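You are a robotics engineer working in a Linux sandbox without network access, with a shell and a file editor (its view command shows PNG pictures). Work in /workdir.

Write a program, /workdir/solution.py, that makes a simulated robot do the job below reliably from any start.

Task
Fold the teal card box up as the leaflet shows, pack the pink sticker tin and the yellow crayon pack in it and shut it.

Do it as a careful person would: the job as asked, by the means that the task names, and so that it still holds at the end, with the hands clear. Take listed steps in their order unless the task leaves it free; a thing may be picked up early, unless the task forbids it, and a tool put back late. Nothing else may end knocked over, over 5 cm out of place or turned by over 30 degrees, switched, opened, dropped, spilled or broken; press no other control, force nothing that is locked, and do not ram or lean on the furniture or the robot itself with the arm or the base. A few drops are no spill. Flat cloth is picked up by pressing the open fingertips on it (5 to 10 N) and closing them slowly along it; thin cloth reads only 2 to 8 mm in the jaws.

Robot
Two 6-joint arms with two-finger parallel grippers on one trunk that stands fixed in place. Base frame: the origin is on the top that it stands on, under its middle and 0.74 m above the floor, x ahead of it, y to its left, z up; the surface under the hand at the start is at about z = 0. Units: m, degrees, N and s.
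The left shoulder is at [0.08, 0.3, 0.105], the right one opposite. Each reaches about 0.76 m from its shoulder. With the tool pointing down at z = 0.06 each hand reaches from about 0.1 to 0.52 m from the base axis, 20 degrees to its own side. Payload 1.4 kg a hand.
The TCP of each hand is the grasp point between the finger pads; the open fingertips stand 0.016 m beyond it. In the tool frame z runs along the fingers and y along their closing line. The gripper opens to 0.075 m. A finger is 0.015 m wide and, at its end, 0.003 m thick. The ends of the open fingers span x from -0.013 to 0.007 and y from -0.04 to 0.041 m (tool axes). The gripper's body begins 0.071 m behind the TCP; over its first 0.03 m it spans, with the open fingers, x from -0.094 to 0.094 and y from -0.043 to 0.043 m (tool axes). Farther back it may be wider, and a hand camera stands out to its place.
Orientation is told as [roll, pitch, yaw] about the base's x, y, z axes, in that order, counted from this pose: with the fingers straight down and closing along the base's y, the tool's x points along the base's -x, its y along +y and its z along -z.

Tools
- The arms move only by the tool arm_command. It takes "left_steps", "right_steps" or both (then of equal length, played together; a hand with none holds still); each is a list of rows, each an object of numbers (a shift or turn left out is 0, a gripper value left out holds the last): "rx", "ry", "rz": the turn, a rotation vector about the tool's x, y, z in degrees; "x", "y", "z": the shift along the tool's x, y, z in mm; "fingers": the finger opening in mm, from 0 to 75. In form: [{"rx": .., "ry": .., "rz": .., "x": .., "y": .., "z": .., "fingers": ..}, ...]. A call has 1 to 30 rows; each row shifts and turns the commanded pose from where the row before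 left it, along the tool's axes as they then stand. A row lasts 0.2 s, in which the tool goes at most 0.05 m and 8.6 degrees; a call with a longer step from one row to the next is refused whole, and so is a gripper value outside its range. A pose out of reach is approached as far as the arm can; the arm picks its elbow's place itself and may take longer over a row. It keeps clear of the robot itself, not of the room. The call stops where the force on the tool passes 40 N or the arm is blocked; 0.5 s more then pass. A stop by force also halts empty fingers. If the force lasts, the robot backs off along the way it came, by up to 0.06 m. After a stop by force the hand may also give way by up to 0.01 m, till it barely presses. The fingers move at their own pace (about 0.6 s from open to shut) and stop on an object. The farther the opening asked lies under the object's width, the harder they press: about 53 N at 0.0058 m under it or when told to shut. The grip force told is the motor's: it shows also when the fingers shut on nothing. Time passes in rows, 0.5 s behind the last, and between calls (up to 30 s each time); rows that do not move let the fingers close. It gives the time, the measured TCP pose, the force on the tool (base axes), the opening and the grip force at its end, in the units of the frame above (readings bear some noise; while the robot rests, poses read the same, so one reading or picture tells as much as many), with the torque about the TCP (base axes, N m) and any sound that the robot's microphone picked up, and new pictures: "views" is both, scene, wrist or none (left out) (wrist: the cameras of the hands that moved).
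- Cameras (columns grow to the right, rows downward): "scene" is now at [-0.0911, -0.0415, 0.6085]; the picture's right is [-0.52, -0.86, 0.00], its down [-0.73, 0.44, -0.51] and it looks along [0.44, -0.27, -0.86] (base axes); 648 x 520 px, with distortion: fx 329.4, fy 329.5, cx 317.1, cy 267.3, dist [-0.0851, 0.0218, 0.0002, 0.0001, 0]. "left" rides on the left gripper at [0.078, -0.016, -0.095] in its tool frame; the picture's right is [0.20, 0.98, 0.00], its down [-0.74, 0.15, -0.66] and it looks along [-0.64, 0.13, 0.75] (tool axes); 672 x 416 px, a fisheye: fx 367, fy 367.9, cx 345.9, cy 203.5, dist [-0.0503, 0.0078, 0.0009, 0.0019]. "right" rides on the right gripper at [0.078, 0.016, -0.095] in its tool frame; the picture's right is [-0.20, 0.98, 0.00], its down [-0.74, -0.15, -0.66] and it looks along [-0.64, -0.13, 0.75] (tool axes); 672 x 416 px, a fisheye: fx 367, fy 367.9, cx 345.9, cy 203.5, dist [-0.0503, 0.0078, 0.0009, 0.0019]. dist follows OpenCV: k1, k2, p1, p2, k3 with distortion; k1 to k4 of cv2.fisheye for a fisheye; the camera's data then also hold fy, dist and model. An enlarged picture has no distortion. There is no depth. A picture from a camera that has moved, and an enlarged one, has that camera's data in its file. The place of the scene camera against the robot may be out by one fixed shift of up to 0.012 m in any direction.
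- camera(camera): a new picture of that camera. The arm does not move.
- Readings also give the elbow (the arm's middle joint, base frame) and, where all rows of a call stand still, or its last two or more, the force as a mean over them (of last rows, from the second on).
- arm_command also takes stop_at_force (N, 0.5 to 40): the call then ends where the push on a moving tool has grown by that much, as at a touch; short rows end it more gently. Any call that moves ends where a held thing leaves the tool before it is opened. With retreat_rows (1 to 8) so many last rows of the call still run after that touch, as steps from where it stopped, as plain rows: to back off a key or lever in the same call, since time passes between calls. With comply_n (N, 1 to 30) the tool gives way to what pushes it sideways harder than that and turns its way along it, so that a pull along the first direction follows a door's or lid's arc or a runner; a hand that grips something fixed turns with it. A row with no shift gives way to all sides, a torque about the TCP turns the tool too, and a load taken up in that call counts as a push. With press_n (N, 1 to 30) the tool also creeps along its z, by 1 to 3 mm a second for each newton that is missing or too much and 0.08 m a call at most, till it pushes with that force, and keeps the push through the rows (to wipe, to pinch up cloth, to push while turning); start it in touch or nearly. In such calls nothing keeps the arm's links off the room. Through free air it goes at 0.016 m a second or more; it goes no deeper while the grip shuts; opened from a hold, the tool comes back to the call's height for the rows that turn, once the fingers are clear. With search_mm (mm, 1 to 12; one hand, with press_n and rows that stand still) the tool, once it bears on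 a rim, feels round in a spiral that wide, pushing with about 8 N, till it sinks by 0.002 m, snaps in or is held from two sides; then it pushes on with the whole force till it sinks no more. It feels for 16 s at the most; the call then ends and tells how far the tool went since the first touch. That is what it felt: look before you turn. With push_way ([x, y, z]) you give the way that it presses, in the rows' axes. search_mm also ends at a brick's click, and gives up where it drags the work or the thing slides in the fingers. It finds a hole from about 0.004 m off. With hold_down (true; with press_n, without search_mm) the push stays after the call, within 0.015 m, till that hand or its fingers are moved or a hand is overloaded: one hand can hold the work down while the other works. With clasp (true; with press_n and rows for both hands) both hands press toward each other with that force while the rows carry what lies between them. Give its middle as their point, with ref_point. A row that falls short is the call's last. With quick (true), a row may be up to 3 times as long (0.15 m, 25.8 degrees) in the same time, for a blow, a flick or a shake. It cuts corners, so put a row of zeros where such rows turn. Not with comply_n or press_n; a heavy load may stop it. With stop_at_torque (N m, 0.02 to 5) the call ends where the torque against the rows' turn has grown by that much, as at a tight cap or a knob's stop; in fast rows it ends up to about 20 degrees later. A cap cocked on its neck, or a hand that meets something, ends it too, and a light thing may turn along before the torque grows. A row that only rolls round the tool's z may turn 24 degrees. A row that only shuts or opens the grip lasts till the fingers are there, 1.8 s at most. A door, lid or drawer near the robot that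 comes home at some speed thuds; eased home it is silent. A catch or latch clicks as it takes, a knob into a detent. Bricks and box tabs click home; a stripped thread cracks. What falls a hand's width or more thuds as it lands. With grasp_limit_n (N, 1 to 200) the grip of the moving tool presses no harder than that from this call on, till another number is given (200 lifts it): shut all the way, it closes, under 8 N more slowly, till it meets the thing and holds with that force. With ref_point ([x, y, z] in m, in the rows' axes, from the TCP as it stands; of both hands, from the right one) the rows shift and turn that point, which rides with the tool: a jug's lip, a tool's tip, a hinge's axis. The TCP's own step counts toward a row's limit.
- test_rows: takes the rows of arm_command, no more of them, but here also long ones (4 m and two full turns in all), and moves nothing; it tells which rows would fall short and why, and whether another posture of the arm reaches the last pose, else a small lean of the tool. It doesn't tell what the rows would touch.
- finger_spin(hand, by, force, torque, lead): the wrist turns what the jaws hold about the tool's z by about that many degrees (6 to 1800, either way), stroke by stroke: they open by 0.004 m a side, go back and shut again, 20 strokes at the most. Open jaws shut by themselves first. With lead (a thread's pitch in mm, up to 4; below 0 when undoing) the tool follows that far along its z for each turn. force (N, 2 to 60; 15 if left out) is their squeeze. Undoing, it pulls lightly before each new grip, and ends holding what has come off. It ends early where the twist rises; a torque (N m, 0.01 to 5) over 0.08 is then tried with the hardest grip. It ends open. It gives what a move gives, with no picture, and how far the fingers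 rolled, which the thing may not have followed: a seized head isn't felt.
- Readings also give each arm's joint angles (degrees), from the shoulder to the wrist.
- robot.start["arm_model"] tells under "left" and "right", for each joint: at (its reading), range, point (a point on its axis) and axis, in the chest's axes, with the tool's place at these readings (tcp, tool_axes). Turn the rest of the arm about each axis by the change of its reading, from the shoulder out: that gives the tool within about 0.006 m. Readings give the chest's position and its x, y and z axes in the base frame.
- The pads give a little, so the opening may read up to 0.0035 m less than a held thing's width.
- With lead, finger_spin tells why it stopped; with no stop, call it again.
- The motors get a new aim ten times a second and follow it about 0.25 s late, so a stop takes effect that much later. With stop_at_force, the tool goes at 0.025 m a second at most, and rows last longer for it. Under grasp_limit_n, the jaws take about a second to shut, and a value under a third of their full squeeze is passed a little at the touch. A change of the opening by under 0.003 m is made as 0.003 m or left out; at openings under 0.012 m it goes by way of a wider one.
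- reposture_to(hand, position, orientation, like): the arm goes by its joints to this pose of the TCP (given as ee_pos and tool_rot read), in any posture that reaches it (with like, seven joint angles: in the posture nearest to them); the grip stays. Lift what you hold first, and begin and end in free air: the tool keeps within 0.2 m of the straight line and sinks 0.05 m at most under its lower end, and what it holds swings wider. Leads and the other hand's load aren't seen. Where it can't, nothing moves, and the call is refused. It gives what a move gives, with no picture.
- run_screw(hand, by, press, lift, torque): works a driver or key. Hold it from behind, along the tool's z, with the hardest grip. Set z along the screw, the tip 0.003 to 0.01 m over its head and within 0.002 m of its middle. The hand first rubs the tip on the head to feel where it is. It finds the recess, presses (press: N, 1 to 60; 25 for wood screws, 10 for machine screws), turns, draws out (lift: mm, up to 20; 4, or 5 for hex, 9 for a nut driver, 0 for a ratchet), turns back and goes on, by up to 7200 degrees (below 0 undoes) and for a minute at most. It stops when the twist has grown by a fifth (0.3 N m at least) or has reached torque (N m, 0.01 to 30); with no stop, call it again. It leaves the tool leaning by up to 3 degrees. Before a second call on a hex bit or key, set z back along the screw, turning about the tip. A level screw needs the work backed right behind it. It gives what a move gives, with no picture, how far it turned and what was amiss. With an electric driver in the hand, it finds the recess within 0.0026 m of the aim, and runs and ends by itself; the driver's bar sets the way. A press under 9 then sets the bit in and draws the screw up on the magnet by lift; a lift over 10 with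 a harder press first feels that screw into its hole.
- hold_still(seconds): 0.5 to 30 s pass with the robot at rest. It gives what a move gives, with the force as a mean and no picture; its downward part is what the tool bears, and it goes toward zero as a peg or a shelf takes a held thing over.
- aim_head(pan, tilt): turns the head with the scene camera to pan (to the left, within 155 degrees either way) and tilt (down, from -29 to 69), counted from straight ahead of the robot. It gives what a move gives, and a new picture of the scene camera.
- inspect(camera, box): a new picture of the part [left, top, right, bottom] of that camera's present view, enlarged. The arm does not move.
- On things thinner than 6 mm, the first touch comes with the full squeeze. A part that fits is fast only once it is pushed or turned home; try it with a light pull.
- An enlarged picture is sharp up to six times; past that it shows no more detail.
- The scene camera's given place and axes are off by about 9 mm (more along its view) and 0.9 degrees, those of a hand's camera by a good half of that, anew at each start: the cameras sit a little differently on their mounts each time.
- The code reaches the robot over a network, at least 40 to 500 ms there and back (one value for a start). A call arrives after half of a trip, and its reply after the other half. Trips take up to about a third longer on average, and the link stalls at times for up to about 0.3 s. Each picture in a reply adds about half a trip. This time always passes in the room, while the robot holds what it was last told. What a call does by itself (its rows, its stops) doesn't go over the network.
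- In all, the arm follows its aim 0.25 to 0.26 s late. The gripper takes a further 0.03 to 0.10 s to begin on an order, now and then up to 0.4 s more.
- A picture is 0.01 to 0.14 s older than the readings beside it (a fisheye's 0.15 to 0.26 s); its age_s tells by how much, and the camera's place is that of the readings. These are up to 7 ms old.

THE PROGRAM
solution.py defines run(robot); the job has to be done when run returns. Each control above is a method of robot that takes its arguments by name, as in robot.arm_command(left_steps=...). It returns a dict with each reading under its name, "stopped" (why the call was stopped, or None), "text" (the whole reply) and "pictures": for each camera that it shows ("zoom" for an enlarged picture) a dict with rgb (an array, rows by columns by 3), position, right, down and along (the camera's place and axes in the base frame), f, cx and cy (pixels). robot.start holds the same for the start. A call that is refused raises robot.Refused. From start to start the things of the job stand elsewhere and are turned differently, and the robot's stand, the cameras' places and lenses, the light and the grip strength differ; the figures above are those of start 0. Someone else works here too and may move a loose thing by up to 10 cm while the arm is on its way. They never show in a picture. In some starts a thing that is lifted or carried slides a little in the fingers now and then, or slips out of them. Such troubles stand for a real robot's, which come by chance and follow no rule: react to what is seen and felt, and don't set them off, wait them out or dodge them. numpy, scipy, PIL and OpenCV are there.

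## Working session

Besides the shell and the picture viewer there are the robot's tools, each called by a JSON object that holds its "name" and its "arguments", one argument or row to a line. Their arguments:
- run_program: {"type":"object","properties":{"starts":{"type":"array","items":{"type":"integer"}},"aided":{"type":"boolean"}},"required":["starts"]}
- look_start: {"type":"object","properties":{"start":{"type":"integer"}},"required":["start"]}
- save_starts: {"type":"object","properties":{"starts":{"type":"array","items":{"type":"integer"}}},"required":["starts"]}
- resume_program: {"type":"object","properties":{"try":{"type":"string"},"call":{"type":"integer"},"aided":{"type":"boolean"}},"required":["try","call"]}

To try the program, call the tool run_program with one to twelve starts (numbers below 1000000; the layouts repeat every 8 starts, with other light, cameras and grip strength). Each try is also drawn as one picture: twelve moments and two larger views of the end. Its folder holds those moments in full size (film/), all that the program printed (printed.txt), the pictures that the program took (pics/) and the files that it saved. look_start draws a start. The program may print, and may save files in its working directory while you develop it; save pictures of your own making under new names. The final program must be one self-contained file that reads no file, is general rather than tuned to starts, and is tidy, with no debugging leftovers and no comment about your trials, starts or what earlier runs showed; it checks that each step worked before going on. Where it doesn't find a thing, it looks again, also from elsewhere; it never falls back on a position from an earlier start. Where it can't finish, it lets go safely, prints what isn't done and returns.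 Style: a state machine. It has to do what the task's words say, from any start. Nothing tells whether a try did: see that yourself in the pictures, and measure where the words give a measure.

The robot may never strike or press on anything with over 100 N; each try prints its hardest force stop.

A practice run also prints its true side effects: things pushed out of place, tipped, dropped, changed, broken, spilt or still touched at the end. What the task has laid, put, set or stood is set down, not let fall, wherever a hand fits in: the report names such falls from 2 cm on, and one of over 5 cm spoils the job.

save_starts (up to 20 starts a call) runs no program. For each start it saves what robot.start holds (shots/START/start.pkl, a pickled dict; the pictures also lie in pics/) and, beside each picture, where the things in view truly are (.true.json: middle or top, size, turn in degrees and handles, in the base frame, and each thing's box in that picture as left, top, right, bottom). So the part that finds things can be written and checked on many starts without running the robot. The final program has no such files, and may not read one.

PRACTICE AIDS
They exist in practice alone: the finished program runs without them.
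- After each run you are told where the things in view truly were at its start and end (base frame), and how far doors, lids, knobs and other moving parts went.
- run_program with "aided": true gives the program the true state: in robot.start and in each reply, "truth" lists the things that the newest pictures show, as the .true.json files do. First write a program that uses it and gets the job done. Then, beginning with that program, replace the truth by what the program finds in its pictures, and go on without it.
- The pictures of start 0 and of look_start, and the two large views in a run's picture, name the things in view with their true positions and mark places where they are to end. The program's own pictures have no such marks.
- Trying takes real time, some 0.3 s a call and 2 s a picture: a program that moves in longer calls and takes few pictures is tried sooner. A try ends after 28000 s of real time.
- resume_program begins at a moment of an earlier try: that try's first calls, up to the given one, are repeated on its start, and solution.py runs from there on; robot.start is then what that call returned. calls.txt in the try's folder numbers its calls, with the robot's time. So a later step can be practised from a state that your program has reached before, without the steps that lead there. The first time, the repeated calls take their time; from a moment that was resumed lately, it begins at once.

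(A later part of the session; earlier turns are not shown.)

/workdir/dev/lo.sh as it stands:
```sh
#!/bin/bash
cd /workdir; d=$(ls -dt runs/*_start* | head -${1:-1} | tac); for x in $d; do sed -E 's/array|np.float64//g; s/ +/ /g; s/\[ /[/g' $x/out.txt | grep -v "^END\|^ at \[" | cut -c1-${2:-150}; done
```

View /workdir/runs/095_start65/film.png

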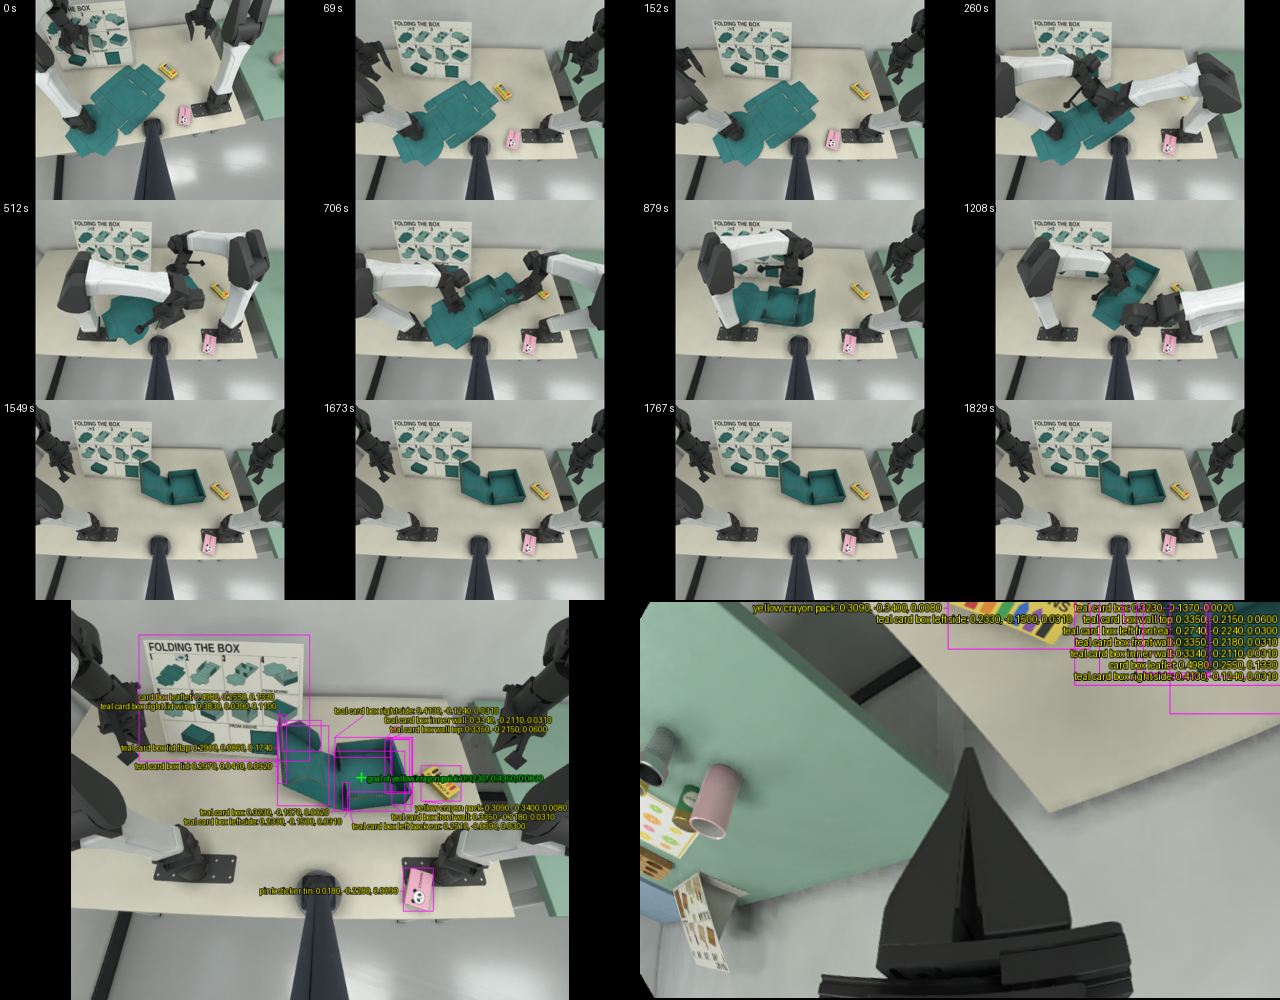

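```bash
cd /workdir && cat src/d_plan.py; grep -n "JOINT_RANGE =\|^FOOT" src/a_geom.py
```

```text
# ---------------------------------------------------------------- choosing how to do a stroke

GOOD_ENOUGH, WORKABLE = 6.0, -12.0
FLIPS = (1, -1)
BEHIND_TIPS = [i for i in range(HAND_COUNT) if i >= FINGER_COUNT or i % len(FINGER_BALLS) > 1]
PARKINGS = np.array([[turn, *fold, 0, 0] for turn in range(-40, 91, 10) for fold in ((-10, 95, 80), (-35, 112, 82))], float)
ASIDE = 18
SLANTS = ((14, 0, 0), (0, 0, 1.5), (27, 0, 2.5), (14, 16, 2), (14, -16, 2))  # tilt, lean, cost


def parkings(hand):
    """Folded postures, turned from the middle to the arm's own side."""
    return PARKINGS * [1 if hand == "left" else -1, 1, 1, 1, 1, 1]


def idle_cover(room, hand):
    """The other arm, parked out of this one's way."""
    return room.covers(OTHER[hand], parkings(OTHER[hand])[ASIDE], 0)[0]


def worth(clearance):
    return np.interp(clearance, [-100, 0, 6, 20], [-500, -40, 8, 20])


def holds_at(spots, height=CARD, yaws=range(0, 360, 30), slants=SLANTS):
    """Ways to press shut fingertips on the spots (x, y, cost)."""
    return [(cost + extra, fingertip(shift(x, y, height) @ spin("z", yaw) @ spin("x", lean) @ spin("y", -tilt), 1))
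            for x, y, cost in spots for yaw in yaws for tilt, lean, extra in slants]


def grips_on(box, walls, places=(-40, 0, 40)):
    """Ways to take one of these standing walls between the pads, from above."""
    frames = box.changed(HOME).frames()
    return [(abs(x) * 0.04 + abs(tilt) * 0.15, fingertip(frames[wall] @ shift(x, 32, 0) @ spin("x", -90) @ spin("y", tilt), flip))
            for wall in walls for x in places for tilt in (-25, -12, 0, 12, 25) for flip in FLIPS]


class Hold:
    """A way for the second hand to help. gap: its opening; touched: panels it may meet; span: which of the
    working hand's key poses it is there for; moves: shifts of its pose that it goes through."""
    gap, touched, span, moves = 0.0, (), slice(None), np.array([HOME])

    def __init__(self, options):
        self.costs, self.poses = map(np.array, zip(*options))

    def weed(self, blocks, working):
        """Drop the options that are in the way of the box, and put those first that leave the working hand room."""
        holding = hand_balls(self.poses, self.gap, 0)
        clear = (Room(blocks, None).distance(holding) - BALL_RADII[:HAND_COUNT]).min(1)
        apart = np.linalg.norm(holding[:, FINGER_COUNT:, None] - working, axis=-1).min((1, 2))
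        order = np.argsort(self.costs - worth(clear) - 0.1 * np.minimum(apart, 130))
        kept = order[clear[order] > min(0, clear.max() - 3)]
        self.costs, self.poses = self.costs[kept], self.poses[kept]


class Press(Hold):
    """Hold the box with shut fingertips pressed on its flat parts."""

    def __init__(self, spots, force=18):
        super().__init__(holds_at(spots))
        self.force = force

    def take(self, job, arm, pose):
        arm.travel(shift(z=30) @ pose, job.room(), 0)
        if not self.touched:
            job.register(arm, needed=False)
        arm.move([shift(z=25) @ pose, shift(z=5) @ pose])
        arm.stay(7, press_n=self.force, hold_down=True)
        show(arm, "hold")
        if (arm.pose() - pose)[2, 3] < -11:
            raise Hitch("the holding hand has missed the box")

    def leave(self, arm):
        arm.rise(25, step=8)


class Clamp(Hold):
    """Hold the box by a side wall, upright, so that the front wall comes to a stop against it."""
    gap, touched = 30.0, ("right side", "left side")

    def __init__(self, box):
        super().__init__(grips_on(box.changed(folds=dict.fromkeys(self.touched, 92)), self.touched, (-45, -20, 0, 20, 45)))

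    def take(self, job, arm, pose):
        arm.travel(pose @ shift(z=-45), job.room(), 40)
        job.register(arm)
        arm.move([pose @ shift(z=-40), shift(z=2) @ pose])
        arm.stay(3, 0, grasp_limit_n=200)
        if arm.gap() > 8:
            raise Hitch("the side is not between the pads")
        arm.stay(5, press_n=12, hold_down=True)
        show(arm, "hold")

    def leave(self, arm):
        arm.stay(2, self.gap)
        arm.back_off(50)


class Seat(Hold):
    """Press on the top of the double front wall, which drives its tabs into their slots."""
    touched, span = ("front wall", "wall top", "inner wall"), slice(-2, None)

    def __init__(self):
        super().__init__(holds_at([(x, -76, abs(x) * 0.01) for x in (-75, -50, 50, 75)], 83, (60, 90, 120, 240, 270, 300)))

    def take(self, job, arm, pose):
        arm.travel(pose, job.around.including(job.hoped.blocks()), 0)
        arm.move([shift(z=-15) @ pose])

    @staticmethod
    def push(arm, force):
        arm.stay(11, press_n=force, hold_down=True)
        show(arm, "pressed")

    def leave(self, arm):
        arm.rise(30, step=8)


class Brace(Press):
    """Hold the box by pressing on the top of its front wall, leaning out of the lid's way."""
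    touched, span, force = Seat.touched, slice(5), 12

    def __init__(self):
        Hold.__init__(self, [(abs(x) * 0.04 + abs(tilt) * 0.1 + lean * 0.1 + abs(turn) * 0.05,
                              fingertip(shift(x, -77, 62) @ spin("x", lean) @ spin("y", tilt) @ spin("z", turn), flip))
                             for x in (-40, 0, 40) for lean in (10, 16, 22) for tilt in (-14, 0, 14) for turn in (-45, -22, 0, 22, 45)
                             for flip in FLIPS])


class Poke(Hold):
    """Reach for the box's front with one finger over the other; the lower one goes through these points."""
    gap, touched, span = 50.0, tuple(PANELS), slice(5, None)

    def __init__(self, points):
        super().__init__([(abs(lean - 50) * 0.1 + abs(aside) * 0.08 + abs(roll) * 0.08,
                           fingertip(shift(*points[0]) @ spin("z", aside) @ spin("x", lean) @ spin("z", roll), flip, self.gap / 2))
                          for lean in (36, 47, 58, 69) for aside in (-36, -18, 0, 18, 36) for roll in (-30, 0, 30) for flip in FLIPS
                          if aside * roll <= 0])
        self.moves = np.array([shift(*point - points[0]) for point in points])

    def leave(self, arm):
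        arm.back_off(30)


class Stroke:
    """Work on the box by one hand, while the other may help. Poses are in the box's frame.

    ways: (cost, key poses, settings); gap: the fingers' opening; touched: panels that the working hand may meet;
    holds: what the other hand does, in turn; folds: the creases' angles at the stroke's far end; swept: for each
    key pose, the moving panels that only the fingertips may meet.
    """
    name = "lid"

    def __init__(self, box, ways, gap, touched, holds=(), folds=None, swept=()):
        self.box, self.gap, self.touched, self.holds, self.folds = box, gap, touched, holds, folds
        self.swept = [Room(blocks, None) for blocks in swept]
        clear = self.clear_of_swept(hand_balls(np.array([way[1] for way in ways]), gap, 0), BEHIND_TIPS)
        ways = sorted(((cost + max(6 - room, 0), *way) for (cost, *way), room in zip(ways, clear) if room > -4), key=lambda way: way[0])
        self.costs, self.poses = np.array([way[0] for way in ways]), np.array([way[1] for way in ways])
        self.settings = [way[2] for way in ways]
        for hold in holds:
            working = hand_balls(self.poses[:2], gap, 0)[:, :, FINGER_COUNT:-3].mean(0).reshape(-1, 3)
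            hold.weed(self.in_the_way(hold, box.changed(HOME)), working)

    def vary(self, failures):
        """Shuffle the preferences, so that a stroke that has failed is done in another way."""
        for choice in (self, *self.holds):
            choice.costs = choice.costs + CHANCE.uniform(0, 4 * min(failures, 3), len(choice.costs))

    def clear_of_swept(self, centres, chosen):
        """Least distance of the chosen balls from the moving panels; centres: by way, key pose and ball."""
        return np.min([np.full(len(centres), np.inf)] + [(room.distance(centres[:, i, chosen]) - BALL_RADII[chosen]).min(1)
                                                         for i, room in enumerate(self.swept)], 0)

    def in_the_way(self, hold, box):
        return (box.blocks(hold.touched) + box.changed(folds=self.folds).blocks(set(PANELS) - set(self.touched) | set(hold.touched))
                + [(box.place @ frame, half) for room in self.swept[hold.span] for frame, half in room.blocks])

    def key_poses(self, place):
        return place @ self.poses

    @staticmethod
    def ranked(room, hand, poses, costs, gap, most):
        """Clearances, costs, indices and joint angles of the reachable ones among the pose lists, the best first."""
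        joints = joints_for(hand, poses)
        chosen = np.flatnonzero(room.joint_room(hand, joints).min(1) > 0.5)[:most]
        if not len(chosen):
            return [], [], [], []
        clear = room.clearance(hand, joints[chosen].reshape(-1, 6), gap, True).reshape(len(chosen), -1).min(1)
        costs = costs[chosen] + room.reluctance(hand, joints[chosen])
        order = np.argsort(costs - worth(clear))
        return clear[order], costs[order], chosen[order], joints[chosen[order]]

    def best(self, place, around, least=-np.inf):
        """(score, working hand, its way's index, the other hand's poses) with the box at that place; no hand if none beats least."""
        box, best = self.box.changed(place), (least, None, None, None)
        for hand in HANDS:
            idle = None if self.holds else idle_cover(around, hand)
            helps, room = None, around.including(box.blocks(self.touched), idle)
            for clear, cost, index, joints in list(zip(*self.ranked(room, hand, self.key_poses(place), self.costs, self.gap, 100)))[:24]:
                poses = []
                if worth(clear) - cost <= best[0]:
                    break
                if helps is None:
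                    helps = [self.helps(hold, OTHER[hand], box, around) for hold in self.holds]
                if None in helps:
                    break
                working = room.covers(hand, joints, self.gap).astype(np.float32)
                clear = min(clear, self.clear_of_swept(carry(inverse(place), working[None, :, 0]), IS_LINK)[0])
                for hold, (clears, costs, chosen, covers) in zip(self.holds, helps):
                    clears, costs = np.minimum(clears, clear), cost + costs
                    for cover in working[hold.span][::-1]:
                        hopeful = worth(clears) - costs > best[0]
                        if hopeful.any():
                            clears[hopeful] = np.minimum(clears[hopeful], arms_apart(covers[hopeful], cover))
                    pick = (worth(clears) - costs).argmax()
                    clear, cost, poses = clears[pick], costs[pick], poses + [place @ hold.poses[chosen[pick]]]
                if worth(clear) - cost > best[0]:
                    best = (worth(clear) - cost, hand, index, poses)
        return best

    def helps(self, hold, hand, box, around):
        """Clearances, costs, indices and covers of the hold's options that this hand can reach, or None."""
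        room = around.including(self.in_the_way(hold, box))
        clear, costs, chosen, joints = self.ranked(room, hand, box.place @ hold.moves @ hold.poses[:, None], hold.costs, hold.gap, 130)
        return (clear, costs, chosen, room.covers(hand, joints[:, 0], hold.gap).astype(np.float32)) if len(chosen) else None
86:FOOT = {"left": np.array([60.0, 300.0, 0.0]), "right": np.array([60.0, -300.0, 0.0])}
90:JOINT_RANGE = np.array([[-148, 148], [-88, 118], [29, 164], [-88, 88], [-78, 78], [-118, 118]], float)
278:FOOT_PLATE = np.array([48.0, 112.0, 48.0])
```

```bash
cd /workdir && n=$(grep -n "HITCH shut" runs/095_start60/out.txt | head -1 | cut -d: -f1); sed -E 's/array|np.float64//g; s/ +/ /g; s/\[ /[/g; s/\. / /g; s/\.\]/]/g' runs/095_start60/out.txt | awk -v n=$n 'NR<=n+12' | grep -n "^--\|MOVE\|SLIDE\|HITCH" | cut -c1-90 | tail -42 | tr '\n' ';'; echo; sed -E 's/array|np.float64//g; s/ +/ /g; s/\[ /[/g; s/\. / /g; s/\.\]/]/g' runs/095_start60/out.txt | sed -n "$((n-16)),$((n+10))p" | cut -c1-190
```

```text
106:MOVE None -12.0;107:MOVE None -12.0;108:-- LiftEdge inner wall -12.0 None (0, 0, 1) call 302;109:HITCH raise_front_wall no hand can reach;111:MOVE None -12.0;112:MOVE None -12.0;113:MOVE None -12.0;114:-- LiftEdge inner wall -12.0 None (0, 0, 1) call 303;115:HITCH raise_front_wall no hand can reach;117:MOVE [194.5 166.3 6.1] 10.1;118:-- Carry lid 20.0 left call 304;121:MOVE [221.9 184.8 2.4] 11.9;122:-- Carry lid 17.2 left call 314;126:-- FoldOver inner wall 6.1 right (20, -30, 12, -1) [45 20] call 326;133:-- Straighten left side 12.7 right call 344;137:-- Straighten right side 20.0 left call 354;141:-- RollInnerWall inner wall 7.6 right (-45, -24, 1) [90.4 45 ] [75 -76] call 363;181:MOVE [237.3 -115.5 15.5] 9.5;182:-- Carry lid 18.4 right call 432;185:--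 LiftEdge right lid wing 20.0 left (-18, 0, 1) call 442;189:-- FoldOver right lid wing 17.1 left (-30, -30, 0, 1) [-60 180] call 454;200:MOVE [398 -171.3 46.5] 6.7;201:-- Carry lid 18.4 right call 476;204:-- LiftEdge left lid wing 20.0 left (18, 0, -1) call 486;208:-- LiftEdge left lid wing 19.2 left (18, 0, -1) call 499;212:-- FoldOver left lid wing 13.5 right (18, -30, 0, 1) [35 180] call 512;223:-- LiftEdge lid flap 16.0 right (0, -10, 1) call 534;227:-- LiftEdge lid flap 15.1 right (-30, 0, 1) call 546;231:-- FoldOver lid flap 18.0 left (0, -30, 0, 1) [0 190] call 560;238:-- FoldOver lid flap 15.9 left (0, -30, 0, 1) [-0 190] call 578;245:MOVE [191 -43.9 -15.7] 3.7;246:-- Carry lid 18.4 right call 596;249:-- LiftLid lid 9.7 left (-1, 85, 0, 8, -1) [0 0] call 606;256:MOVE [268.9 -183.6 -6.8] 4.7;257:-- Carry lid 20.0 right call 624;262:-- PushLid lid 10.7 left (0, (110.0), 88, -12, 1) [-0 -77] call 634;267:-- Pack pink sticker tin 7.1 right call 648;276:-- Pack yellow crayon pack 9.5 right call 666;284:-- TuckFlap lid 8.4 left (0, (110.0), 75, 0, 1) [-0 -77] [6.3 -55 ] call 683;308:HITCH shut the box is not made out;315:HITCH recover the box is not made out;319:HITCH recover no clear way for the right arm;
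 poke 62 106 given -8.4 r tip [0.8 52.8 118.2] lag [-0.8 -0.8 -0.3] F [1.3 -1.1 0.6] gap 50.0 box 251 -273 -7 0 bw=41 lf=36
 poke 65 112 given -8.4 r tip [2.2 53.8 110.7] lag [-0.4 -0.1 0.1] F [2.1 0.1 0.2] gap 50.0 box 251 -273 -7 0 bw=41 lf=36
 poke 66 112 given -8.4 r tip [0.2 47.2 103.4] lag [0.1 0.4 0 ] F [0.1 0 -0.2] gap 35.0 box 251 -273 -7 0 bw=41 lf=36
 poke 71 112 given -8.4 r tip [-0.4 45 91.1] lag [-0.6 0.3 -0.2] F [1.7 0.6 1.2] gap 38.0 box 251 -273 -7 0 bw=41 lf=36
 poke 75 111 given -8.4 r tip [1.4 43.8 82 ] lag [0.2 -0.3 0.1] F [0.7 0.4 0.9] gap 38.0 box 251 -273 -7 0 bw=41 lf=36
 poke 76 110 given -8.5 r tip [-0.2 43.7 80.2] lag [-0.6 -0.4 0.9] F [-0 0.9 0.1] gap 38.0 box 251 -273 -7 0 bw=41 lf=36
 on lid l tip [-5.2 180.9 86.2] lag [-0.9 -0.5 3.2] F [-0.7 1 2.6] gap 0.0 box 239 -365 -7 0 bw=38 l=17 lf=36
 left r tip [1.7 102.5 106.8] lag [-0.4 0.9 -0.7] F [-0.5 1.4 -0.8] gap 54.0 box 239 -365 -7 0 bw=38 l=17 lf=36
 home l tip [-5.3 207.4 61.1] lag [-0.8 -0.5 1.5] F [-0.1 1.8 0.7] gap 0.0 box 232 -394 -8 0 bw=31 lf=37
 unsure 258 0.03
 unsure 254 0.13
 unsure 254 0.13
 unsure 254 0.13
 unsure 254 0.13
 no way right [427.5 454.1 443.9 1017.1 70.1 39.9 23.7 112.2 6 105 3.6 2 3.5 133.9 159 143.2 130.7 196 63 3.8 21.7 204.9]
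 look 254 0.13 at [232 -419 0] err [4.8 75.7 -46.5] lbe+8 wt+10 iw-9 bw+78 l-15 rlw+27 llw-76 lf-51 | bw=19 l=12 llw=83 | STATE 735 28m
HITCH shut the box is not made out
 unsure 222 0.1
 unsure 311 0.3
 unsure 311 0.3
 unsure 311 0.3
 unsure 272 0.42
 look 272 0.42 at [255 -406 21] err [-26.6 60.2 -12.2] rbe-124 lbe-74 wt+10 iw-9 bw+20 llw-49 | llw=89 | STATE 758 30m
HITCH recover the box is not made out
 unsure 238 0.03
 no way right [427.5 454.1 443.9 1017.1 127.2 5.5 74.1 149.1 5.2 115.5 3.7 2 3.5 141.6 50.8 44.4 38.3 14.1 63 3.8 21.7 373.8]
 no way right [427.5 454.1 443.9 1017.1 127.2 5.5 74.1 149.1 5.2 115.5 3.7 2 3.5 141.6 50.8 44.4 38.3 14.1 63 3.8 21.7 373.8]
```

```bash
cd /workdir && sed -E 's/array|np.float64//g; s/ +/ /g; s/\[ /[/g; s/\. / /g; s/\.\]/]/g' runs/095_start60/out.txt | sed -n "274,292p" | cut -c1-190; echo; sed -E 's/array|np.float64//g; s/ +/ /g; s/\[ /[/g; s/\. / /g; s/\.\]/]/g' runs/095_start60/out.txt | sed -n "100,118p" | cut -c1-170;  echo; n=$(grep -n "HITCH roll" runs/095_start63/out.txt | head -1 | cut -d: -f1); sed -E 's/array|np.float64//g; s/ +/ /g; s/\[ /[/g; s/\. / /g; s/\.\]/]/g' runs/095_start63/out.txt | sed -n "$((n-22)),$((n+9))p" | cut -c1-190; grep -n "LEAFLET" runs/095_start*/out.txt
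```

```text
 locate pink sticker tin (([233.7, -169.6, 84.5]), (1.8)) [0.224, -0.168, 0.012] 84.0
 locate yellow crayon pack (([331.2, -354 , 36.6]), (1.4)) [0.323, -0.352, 0.008] 39.0
-- Pack yellow crayon pack 9.5 right call 666
 item (([324.2, -357.9, 38.3]), (0.4975445816322588)) [331.2 -354 36.6] [0.323, -0.352, 0.008] 39.0
 down r tip [-0.4 1.5 3.9] lag [-0.4 1.5 -0 ] F [1.2 -0.3 1.5] gap 75.0 box 261 -178 -6 0 
 gripped r tip [-0.3 0.4 6.6] lag [-0.3 0.4 -1.3] F [0.3 0.2 0.4] gap 49.6 box 261 -178 -6 0 
 register right 145 0.78 [0.4 0.4 -0.4]
 set r tip [36 3.3 9.8] lag [-1 0.3 0 ] F [0.5 1.7 3.7] gap 49.4 box 261 -178 -6 0 
 look 476 0.96 at [261 -178 -6] err [8.1 -2.3 -1.1] wt+10 iw-9 | | STATE 682 25m
 locate yellow crayon pack (([310.4, -180.5, 83.8]), (1.4)) [0.298, -0.177, 0.011] 83.0
-- TuckFlap lid 8.4 left (0, (110.0), 75, 0, 1) [-0 -77] [6.3 -55 ] call 683
 hold r tip [-1.3 -70.2 55.3] lag [-3.7 7.7 0.3] F [1.3 1.1 7.4] gap 0.0 box 260 -177 -7 0 
 pushed l tip [-3.5 23.5 151.3] lag [-0.7 0 2.1] F [-2.3 2.2 0.4] gap 0.0 box 260 -177 -7 0 bw=90 l=34
 over l tip [-4 45.5 130.6] lag [-0.1 -1 2.6] F [-3.2 3.1 0 ] gap 0.0 box 256 -222 -7 0 bw=90 l=29
 taken r tip [1.4 47.2 151.3] lag [-0.6 -1.4 -0.3] F [1.3 -0.8 1 ] gap 50.0 box 251 -273 -7 0 bw=74 l=18 lf=36
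 backing l tip [-6.9 180.4 44.6] lag [-0.3 -0.1 0.6] F [-1.4 1.4 -0.5] gap 0.0 box 251 -273 -7 0 bw=41 lf=36
 poke 57 78 given -8.1 r tip [1.5 44.7 138.3] lag [-0.5 -0.6 -0.1] F [0.1 -0.5 1 ] gap 50.0 box 251 -273 -7 0 bw=41 lf=36
 poke 59 94 given -8.4 r tip [2.5 48.4 128 ] lag [0.2 -1.3 -0.2] F [0.6 -1.5 1.1] gap 50.0 box 251 -273 -7 0 bw=41 lf=36
 poke 62 106 given -8.4 r tip [0.8 52.8 118.2] lag [-0.8 -0.8 -0.3] F [1.3 -1.1 0.6] gap 50.0 box 251 -273 -7 0 bw=41 lf=36

 look 523 0.97 at [261 -34 32] err [9.2 -0.8 -0.5] iw+3 | lfe=83 | STATE 292 10m
MOVE [185.1 142 4.8] 6.5
-- Carry lid 18.4 left call 292
 gripped l tip [97.7 40.6 33.1] lag [0.2 0.3 0.2] F [0.4 0.5 0.4] gap 2.5 box 261 -34 32 0 
 look 449 0.97 at [184 128 10] err [10.7 0.5 -0.7] | | STATE 302 10m
MOVE None -12.0
MOVE None -12.0
MOVE None -12.0
-- LiftEdge inner wall -12.0 None (0, 0, 1) call 302
HITCH raise_front_wall no hand can reach
 look 449 0.98 at [184 128 10] err [10.7 0.4 -0.7] | | STATE 303 11m
MOVE None -12.0
MOVE None -12.0
MOVE None -12.0
-- LiftEdge inner wall -12.0 None (0, 0, 1) call 303
HITCH raise_front_wall no hand can reach
 look 449 0.98 at [184 128 10] err [10.7 0.5 -0.7] | | STATE 304 12m
MOVE [194.5 166.3 6.1] 10.1
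-- Carry lid 20.0 left call 304

 hooked r tip [17.5 41 16.2] lag [-2.5 12.2 -5.8] F [0.9 7.6 1.2] gap 36.5 box 281 -247 36 0 wt=-2 iw=12
 over 180 r tip [17.1 -99.4 114.4] lag [-2.9 -0.7 -2.3] F [0.6 2.4 2.7] gap 36.0 box 280 -247 36 0 lfe=88 fw=83 wt=9 iw=36 rfe=88
 look 455 0.95 at [281 -248 36] err [-12 -0.5 -0.6] | fw=40 iw=20 | STATE 351 12m
-- Straighten right side 20.0 right call 351
 gripped r tip [98.1 -0.2 33.2] lag [-1.6 -0.6 0.1] F [0.7 -0 0.2] gap 2.5 box 278 -249 35 0 
 upright r tip [94.6 -1.1 33.9] lag [-0.9 0.3 0.5] F [3.2 -0.5 2.8] gap 2.5 box 274 -249 35 0 rs=92 rfe=88
 look 438 0.95 at [274 -249 35] err [-11.5 -0.7 -0.5] | rs=90 | STATE 360 12m
-- Straighten left side 8.9 right call 360
 gripped r tip [-99.3 -29.8 33 ] lag [-0.8 0.4 0.3] F [0.5 -0.2 -0.1] gap 2.5 box 274 -249 35 0 
 upright r tip [-92.9 -29.8 33.3] lag [0.5 1.1 -0.2] F [-1.4 1.3 1.5] gap 2.5 box 277 -246 35 0 lfe=88 ls=92
 look 472 0.95 at [277 -246 35] err [-10.7 -0.9 -0.2] fw-3 | ls=83 | STATE 369 13m
-- Straighten left side 14.2 right call 369
 gripped r tip [-96.5 -28.9 31.4] lag [-0.5 0.2 -1.9] F [-0.4 -1.1 0.3] gap 2.5 box 278 -246 35 0 
 upright r tip [-91.8 -29.3 32.6] lag [1.9 0.5 -0.8] F [-2.9 0.9 -0.1] gap 2.5 box 280 -243 36 0 lfe=88 ls=92
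 look 472 0.95 at [281 -243 36] err [-11.4 -1 -0.5] fw-4 | | STATE 378 13m
MOVE [161.3 -131.3 86.3] 1.3
-- Carry lid 20.0 right call 378
 gripped r tip [93.7 0.1 33.4] lag [0.7 -0.8 -0.1] F [0.8 -0.9 -0.1] gap 2.5 box 280 -244 35 0 
 look 394 0.93 at [182 -135 89] err [-10.9 -0.3 -0.4] | ls=81 | STATE 388 13m
-- RollInnerWall inner wall 9.4 right (-45, -24, 1) [90.4 20 ] [75 -76] call 388
 hold l tip [92.1 20.6 34.3] lag [-0.3 0.6 -0 ] F [-1.4 -0.2 11.6] gap 2.0 box 182 -137 90 0 rs=92 rfe=88
STOPPED call 399 [[26.0, -17.5, 0.0, 135.6, 48.9, 67.6, -58.2], [3.0, -4.0, 17.8]] ['perform:2212', 'do:1558']
HITCH roll_inner_wall right arm: stopped in row 12 (right hand): the force on the tool passed its limit at 52 N (the readings are from after the stop); the commanded pose is now the measured
 unsure 174 0.21
 unsure 176 0.28
 unsure 176 0.28
 unsure 176 0.28
 unsure 176 0.28
 look 176 0.28 at [313 -297 17] err [3.8 269.3 59.2] rs-10 rfe-10 rbe-54 lfe+17 lbe-86 fw+51 wt+80 iw+29 bw+64 | rs=86 fw=49 wt=14 iw=61 | STATE 430 16m
HITCH recover the box is not made out
 unsure 164 0.02
 unsure 250 0.37
runs/095_start71/out.txt:102:LEAFLET MOVED [4. 4. 1.]
runs/095_start71/out.txt:107:LEAFLET MOVED [2. 3. 1.]
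runs/095_start79/out.txt:108:LEAFLET MOVED [2. 3. 1.]
```

```bash
cd /workdir && sed -n 150,470p src/c_sight.py
```

```text
    return np.einsum("nij,nj->ni", frames[panels, :3, :3], local) + frames[panels, :3, 3]


def first_hit(frames, eye, points, own):
    """How far behind each point its line of sight first meets a panel other than its own."""
    local_eye = np.einsum("pji,pj->pi", frames[:, :3, :3], eye - frames[:, :3, 3])
    way = (points - eye) @ frames[:, :3, :3]
    part = (np.sign(local_eye[:, 2:]) * CARD / 2 - local_eye[:, 2:]) / (way[..., 2] + 1e-9)
    met = local_eye[:, None, :2] + part[..., None] * way[..., :2]
    inside = ((met @ HALF_PLANES[..., :2].swapaxes(1, 2) + HALF_PLANES[:, None, :, 2]).max(-1) < 0) & (part > 0)
    inside[own, np.arange(len(points))] = False
    return (np.where(inside, part, np.inf).min(0) - 1) * np.linalg.norm(points - eye, axis=-1)


def is_cut():
    """Which rim points lie on a cut edge, not on a crease."""
    frames = panel_frames(Box(np.eye(4)))
    beyond = on_panels(frames, RIM_PANEL, np.c_[RIM_POINT + 1.6 * RIM_NORMAL, np.zeros(len(RIM_POINT))])
    return np.isinf(first_hit(frames, 1e5 * UP, beyond, RIM_PANEL))


RIM_IS_CUT = is_cut()


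class Rim:
    """The points of the box's rim at which this view should pass from teal to something else.

    A cut edge shows the card's pale core, so it gives two such lines where there is card behind it.
    """

    def __init__(self, view, box, pose=None, among=NAMES):
        pose = view.pose if pose is None else pose
        frames, eye = panel_frames(box), pose[:3, 3]
        chosen = np.isin(RIM_PANEL, [NAMES.index(name) for name in among])
        panels, normals = RIM_PANEL[chosen], RIM_NORMAL[chosen]
        face = np.sign(dot(eye - frames[:, :3, 3], frames[:, :3, 2]))[panels]
        local = np.c_[RIM_POINT[chosen], face * CARD / 2]
        points = on_panels(frames, panels, local)
        out = on_panels(frames, panels, local + np.c_[normals, 0 * face]) - points
        sight, grain = unit(eye - points), np.linalg.norm(eye - points, axis=-1) / view.focal[0]
        along = cross(out, frames[panels, :3, 2])
        across = unit(cross(sight, along))
        across *= np.sign(dot(across, out))[:, None]
        core = np.maximum(-CARD * face * dot(across, frames[panels, :3, 2]), 0)
        deeper, inside, beyond = (first_hit(frames, eye, points + across * aside[:, None], panels)
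                                  for aside in (-6 * grain, -2 * grain, core + 2.5 * grain))
        core_shows = RIM_IS_CUT[chosen] & (core > 1.6 * grain) & (beyond > 2.5) & (inside > -1.5)
        near = (core_shows | np.isinf(beyond)) & (inside > -1.5) & ((dot(across, out) > 0.13) | (np.isfinite(inside) & np.isfinite(deeper)))
        far = core_shows & np.isfinite(beyond)
        pixels = view.pixels(points, pose)
        tangent = view.pixels(points + along, pose) - pixels
        outward = unit(tangent[:, ::-1] * [1, -1])
        outward *= np.sign(dot(outward, view.pixels(points + across, pose) - pixels))[:, None]
        long_enough = np.linalg.norm(tangent, axis=-1) * grain > 0.25
        near, far = near & long_enough, far & long_enough
        panels, local, outward = np.r_[panels[near], panels[far]], np.r_[local[near], local[far] * [1, 1, -1]], np.r_[outward[near], -outward[far]]
        pixels = view.pixels(on_panels(frames, panels, local), pose)
        slots = view.pixels(carry(box.place, SLOTS), pose)
        on_slot = np.linalg.norm(pixels[:, None] - slots, axis=-1).min(1) * grain.mean() < 5
        on_drawing = view.sample(view.leaflet, pixels) & (view.sample(view.teal, pixels + 4 * outward) > TEAL_LEVEL)
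        kept = view.shows(pixels, 5) & ~(view.sample(view.blind, pixels - 4 * outward) | view.beside_dark(pixels, outward) | on_slot | on_drawing)
        self.panels, self.local, self.pixels, self.outward = panels[kept], local[kept], pixels[kept], outward[kept]
        self.found, self.distance = view.nearest(self.pixels, self.outward)

    def share(self, names=NAMES, within=2.5):
        """How many of these panels' points are in view, and which share of them is borne out."""
        mine = np.isin(self.panels, [NAMES.index(name) for name in names])
        return mine.sum(), (self.distance[mine] < within).sum() / max(mine.sum(), 1)


def least_squares(errors, values, spreads, rounds=3):
    """Values that make errors(values) small, with the given spreads about zero; and their covariance."""
    prior = np.diag(1 / np.asarray(spreads, float) ** 2)
    for _ in range(rounds):
        now = errors(values)
        slopes = np.stack([errors(values + 0.01 * step) - now for step in np.eye(len(values))], 1) / 0.01
        weighted = slopes.T / (1 + (now / 1.5) ** 2)
        covariance = np.linalg.inv(weighted @ slopes + prior)
        values = values - covariance @ (weighted @ now + prior @ values)
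    return values, covariance


def align(view, model, spreads, reaches, among=NAMES):
    """Fit the values of model(values) -> (box, camera pose) to the picture, looking ever less far for each rim point."""
    values = np.zeros(len(spreads))
    for reach in reaches:
        rim = Rim(view, *model(values), among)
        near = rim.distance < reach

        def errors(trial):
            box, pose = model(trial)
            pixels = view.pixels(on_panels(panel_frames(box), rim.panels[near], rim.local[near]), pose)
            return dot(pixels - rim.found[near], rim.outward[near]) / max(0.25 * reach, 1.0)

        values, covariance = least_squares(errors, values, spreads, 2)
    return values, covariance, Rim(view, *model(values))


# ---------------------------------------------------------------- finding things

def best_place(evidence, points, weights, middle, reach, step):
    """The place within reach of middle (x, y, yaw) at which the weighted points agree best with the evidence,
    and that agreement, from -1 to 1."""
    middle, reach, step = (np.array(values, float) for values in (middle, reach, step))
    for _ in range(4):
        xs, ys, yaws = (m + s * np.arange(-(r // s), r // s + 1) for m, r, s in zip(middle, reach, step))
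        grid = np.array([(x, y, 0) for x in xs for y in ys])
        scores = np.array([evidence(carry(spin("z", yaw), points) + grid[:, None]) @ weights for yaw in yaws])
        turn, spot = np.unravel_index(scores.argmax(), scores.shape)
        middle, reach, step = np.r_[grid[spot, :2], yaws[turn]], np.minimum(reach, 1.3 * step), step / 2.5
    return planar(*middle), scores.max() / np.abs(weights).sum()


NEAR, FAR = (24, 16, 11, 8, 6, 4, 3), (60, 45, 30, 20, 14, 10, 7, 5, 4, 3)


class Fit:
    """The box and the camera's pose, fitted to a picture. Each spread tells how far a value may stray; 0 holds it."""

    def __init__(self, view, box, place=0, camera=(0, 0), folds=None, reaches=NEAR):
        folds = folds or {}
        spreads = np.r_[place, place, 0.4 * place, np.repeat(camera, 3), list(folds.values())]

        def model(free):
            values = np.zeros(len(spreads))
            values[spreads > 0] = free
            angles = {name: box.folds[name] + change for name, change in zip(folds, values[9:])}
            return box.changed(box.place @ planar(*values[:3]), angles), view.pose @ twist(values[3:9])

        free, covariance, self.rim = align(view, model, spreads[spreads > 0], reaches)
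        self.box, self.pose = model(free)
        self.doubts = dict(zip(folds, np.sqrt(np.diag(covariance))[len(free) - len(folds):]))
        self.count, self.share = self.rim.share()

    def merit(self):
        return self.count * (self.share - 0.4)


def place_box(view, box, reach):
    """The box at the place near its own where most of its card falls on teal, and the least of the table beside it."""
    def inset(depth, start):
        return on_panels(panel_frames(home), RIM_PANEL, np.c_[RIM_POINT - depth * RIM_NORMAL, 0 * RIM_PANEL])[RIM_IS_CUT][start::8]

    home = box.changed(HOME)
    card, beside = np.vstack([inset(5, 0), inset(22, 4)]), inset(-12, 2)
    beside = beside[(beside[:, 2] < 5) & (Room(home.blocks(flat_too=True), None).distance(beside) > 6) & (Room(home.blocks(), None).distance(beside) > 40)]
    evidence = view.evidence(cv2.morphologyEx((view.teal > 0.2).astype(np.uint8), cv2.MORPH_CLOSE, disc(5)) > 0)
    weights = np.r_[np.ones(len(card)), -np.ones(len(beside))]
    return box.changed(best_place(evidence, np.vstack([card, beside]), weights, unplanar(box.place), reach, (15, 15, 6))[0])


def places_near(view, box):
    """The box where it is thought to be, and at the likeliest places that it may have been moved to."""
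    return [box] + [place_box(view, box.changed(box.place @ spin("z", turn)), (135, 135, 12)) for turn in (-30, 0, 30)]


def find_blank(view):
    """The flat blank, wherever it lies, and the camera's pose that goes with it."""
    return max((Fit(view, place_box(view, Box(planar(220, 0, yaw)), (150, 330, 18)), 30, (1.0, 12)) for yaw in range(0, 360, 30)),
               key=Fit.merit)


def seek_box(view, box, variants):
    """The box in whichever of these shapes fits the picture best, near its place or farther off."""
    return max((Fit(view, seed, 15, folds=dict.fromkeys(folds, 10.0)) for folds in variants for seed in places_near(view, box.changed(folds=folds))),
               key=Fit.merit).box


def family(name):
    """A panel and those that hang on it."""
    return [name] + [member for child in NAMES if PANELS[child][0] == name for member in family(child)]


def bent(name, angle):
    """Creases' angles that turn a panel so far; the narrow wall top takes its part of the inner wall's turn."""
    if name != "inner wall":
        return {name: angle}
    top = np.interp(angle, [0, 30, 107, 180], [0, 3, 35, 90])
    return {"wall top": top, name: angle - top}


def shapes_of(name):
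    """The ways that a crease may stand. The front wall is seen too little to be sought without what hangs on it."""
    if name == "front wall":
        return [{name: wall} | bent("inner wall", inner) for wall in np.arange(-2, 96, 4.0) for inner in np.arange(0, 184, 7.5)]
    return [bent(name, angle) for angle in np.arange(-66 if name.endswith("ear") else -6, 184 if name == "inner wall" else 122, 2.5)]


def scan_fold(view, box, name, inertia):
    """The box with this crease at the angle that the picture bears out best; inertia: the cost of a degree's change."""
    def merit(trial):
        rim = Rim(view, trial, among=family(name))
        mine = np.isin(rim.panels, [NAMES.index(panel) for panel in shapes[0]])
        fitting = np.clip(1.6 - rim.distance / 3, 0, 1) - 0.45
        unforeseen = abs(sum(trial.folds.values()) - sum(box.folds.values()))
        return fitting[mine].sum() + np.maximum(fitting[~mine], 0).sum() * 0.7 - inertia * unforeseen

    shapes = shapes_of(name)
    return max([box] + [box.changed(folds=shape) for shape in shapes], key=merit)


CREASES = [name for name in NAMES if name != "base"]


def raised(box):
    return [name for name in CREASES if abs(box.folds[name]) > 4]


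def follow(view, box, moved, loose, place=0, camera=(0, 0), reaches=NEAR):
    """Fit the box to a picture; the moved creases are sought anew, and so are the loose ones that don't agree with it."""
    fit = Fit(view, box, place, camera, reaches=reaches)
    given, doubted = view.pose, set(moved)
    for _ in range(2):
        box, view.pose = fit.box, fit.pose
        for name in loose:
            count, share = Rim(view, box, among=[name]).share(within=3.5)
            if name != "wall top" and (name in moved or count > 5 and share < 0.6):
                box = scan_fold(view, box, name, 0.03 if name in doubted else 0.07)
                doubted |= set(shapes_of(name)[0])
        moved, spreads = (), dict.fromkeys(raised(box), 2.0) | dict.fromkeys(doubted, 8.0)
        fit = Fit(view, box, place, camera, {name: spreads[name] for name in loose if name in spreads}, (7, 5, 4, 3))
    view.pose = given
    return fit


SHEET = shift(0, -96, 0) @ spin("x", -26)
SHEET_CORNERS = carry(SHEET, [(u, 0, w) for u in (-215, 215) for w in (0, 300)])
SHEET_RIM = carry(SHEET, [(u, 0, w) for u in range(-180, 181, 30) for w in (10, 130, 260)])
DRAWINGS = [(u, w) for u in (-147, -50, 48, 151) for w in (142, 230)] + [(u + aside, 52) for u in (-100, 101) for aside in (-22, 22)]
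MARGINS = ([(u, w) for u in (-200, -98, 0, 100, 202) for w in (120, 185, 280)] + [(u, 52) for u in (-185, -25, 0, 35, 170)]
           + [(u, w) for u in (-147, -50, 48, 151) for w in (98, 187)])
LOW_DRAWINGS = ([(-151, 59), (-111, 91), (-48, 67), (-49, 45), (-86, 17), (-150, 43)], [(64, 16), (138, 16), (138, 84), (64, 84)])


def find_leaflet(view, box):
    """The leaflet's place, by its drawings, or None."""
    evidence = view.evidence(view.teal > table_tint(view, box) + 0.13, view.covered(np.vstack(list(box.corners().values()))))
    spots = [(u, w + up) for u, w in DRAWINGS for up in (-12, 12)] + MARGINS
    weights = np.repeat([1.0, -0.7], [2 * len(DRAWINGS), len(MARGINS)])
    place, score = best_place(evidence, carry(SHEET, np.insert(spots, 1, 0, 1)), weights, (480, 0, -90), (200, 450, 60), (18, 18, 6))
    if score < 0.4:
        return None
    rim, outward = map(np.vstack, zip(*(along_outline(np.array(drawing, float), 8) for drawing in LOW_DRAWINGS)))
    spots, weights = np.vstack([spots, rim - 3 * outward, rim + 3 * outward]), np.r_[weights, np.repeat([0.5, -0.5], len(rim))]
    return best_place(evidence, carry(SHEET, np.insert(spots, 1, 0, 1)), weights, unplanar(place), (18, 18, 6), (3, 3, 1))[0]


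def table_tint(view, box):
    """The teal score of the table top beside the box."""
    pixels = view.pixels(carry(box.place, [(u, v, 0) for u in (-165, 165) for v in range(-200, 340, 10)]))
    tints = view.sample(view.teal, pixels)[~view.sample(view.blind, pixels, True)]
    return np.percentile(tints, 35) if len(tints) else -0.08


TABLE = np.array([360.0, 645.0])


def find_table(views, box, leaflet):
    """The table's middle, with x pointing to the wall behind the leaflet; it is warmer in colour than walls and floor."""
    tint, span = table_tint(views[0], box), np.arange(-1600, 1600, 8)
    cells = np.stack(np.meshgrid(span, span, [0], indexing="ij"), -1)[:, :, 0]
    seen = sum(view.evidence(np.abs(cv2.GaussianBlur(view.teal, (0, 0), 1.5) - tint) < 0.028,
                             view.blind | view.covered(carry(leaflet, SHEET_CORNERS)) | (view.teal > 0.1))(cells) for view in views)
    rim, outward = along_outline(np.array(mirrored([TABLE * [1, -1], TABLE])), 40)
    aside = np.array([-60, -20, 20, 60])
    spots = np.insert((rim + aside[:, None, None] * outward).reshape(-1, 2), 2, 0, 1)
    return best_place(lambda points: seen[tuple(np.moveaxis(np.searchsorted(span[:-1], points[..., :2] - 4), -1, 0))], spots,
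                      np.repeat(-np.sign(aside), len(rim)), (300, 0, unplanar(leaflet)[2] + 90), (240, 540, 32), (30, 30, 4))[0]


ITEMS = {"pink sticker tin": np.array([85.0, 54.0, 17.0]), "yellow crayon pack": np.array([100.0, 50.0, 16.0])}
CLEARLY = 3.0


def on_table(table, points):
    """How far within the table's edges the points lie."""
    return (TABLE - np.abs(carry(inverse(table), points)[..., :2])).min(-1)


def find_item(view, name, table):
    """The place of the item, by its colour and outline, and by how many mm the outline misses; None if it is not in view."""
    red, green, blue = np.moveaxis(view.colours / (view.colours.sum(-1, keepdims=True) + 30), -1, 0)
    if name.startswith("pink"):
        own, coloured_from = (red + blue - 2 * green > 0.05) & (red > green), 12.0
    else:
        own, coloured_from = (red + green - 2 * blue > 0.24) & (red > green - 0.02), 0.0
    size, found = ITEMS[name], []
    top = along_outline(np.array(mirrored([(size[0] / 2, -size[1] / 2), size[:2] / 2])), 2)[0]
    body = np.vstack([np.c_[top, np.full(len(top), z)] for z in (coloured_from, size[2])])
    ways = np.array([(np.cos(turn), np.sin(turn)) for turn in np.radians(np.arange(0, 360, 10))]).T
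    own = cv2.morphologyEx(cv2.morphologyEx(own.astype(np.uint8), cv2.MORPH_CLOSE, disc(5)), cv2.MORPH_OPEN, disc(5))
    for blob in cv2.findContours(own, cv2.RETR_EXTERNAL, cv2.CHAIN_APPROX_NONE)[0]:
        outline = view.on_level(blob[:, 0], size[2])
        (x, y), (length, width), yaw = cv2.minAreaRect(outline[:, :2].astype(np.float32))
        if not 0.12 < length * width / (size[0] * size[1]) < 2.2 or on_table(table, [x, y, 0]) < -50:
            continue
        guess, outermost = planar(x, y, yaw + 90 * (width > length)), blob[(blob[:, 0] @ ways).argmax(0), 0]
        cut = view.beside_dark(outermost, ways.T) | view.sample(view.blind & ~view.dark, outermost + 4 * ways.T, True)

        def errors(values):
            beyond = (view.pixels(carry(guess @ planar(*values), body)) @ ways).max(0) - dot(outermost, ways.T) - 0.5
            return np.where(cut, np.minimum(beyond, 0), beyond)

        values = least_squares(errors, np.zeros(3), [20, 20, 15], 8)[0]
        grain = np.linalg.norm(outline[0] - view.pose[:3, 3]) / view.focal[0]
        miss = (np.percentile(np.abs(errors(values)), 80) - 0.5) * grain + 60 * max(cut.mean() - 0.3, 0)
        found.append((guess @ planar(*values), miss))
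    return min(found, key=lambda fit: fit[1], default=None)


# ---------------------------------------------------------------- the eyes

FINGERTIPS = np.array([[5.0, -39.0, TIP], [5.0, 39.0, TIP]])


def find_fingertips(views, mount):
    """Pixels of the open fingers' tips: whatever passes behind them, they stay dark in all of the views."""
    light, tips = np.max([view.colours[..., 1] / np.percentile(view.light, 85) for view in views], 0), []
    for column, row in views[0].pixels(FINGERTIPS, mount).astype(int):
        patch = cv2.resize(light[row - 45:row + 60, column - 45:column + 45], None, fx=4, fy=4, interpolation=cv2.INTER_CUBIC)
        level = np.percentile(patch[-80:], 12) * 0.5 + np.percentile(patch[:80], 3) * 0.5
```

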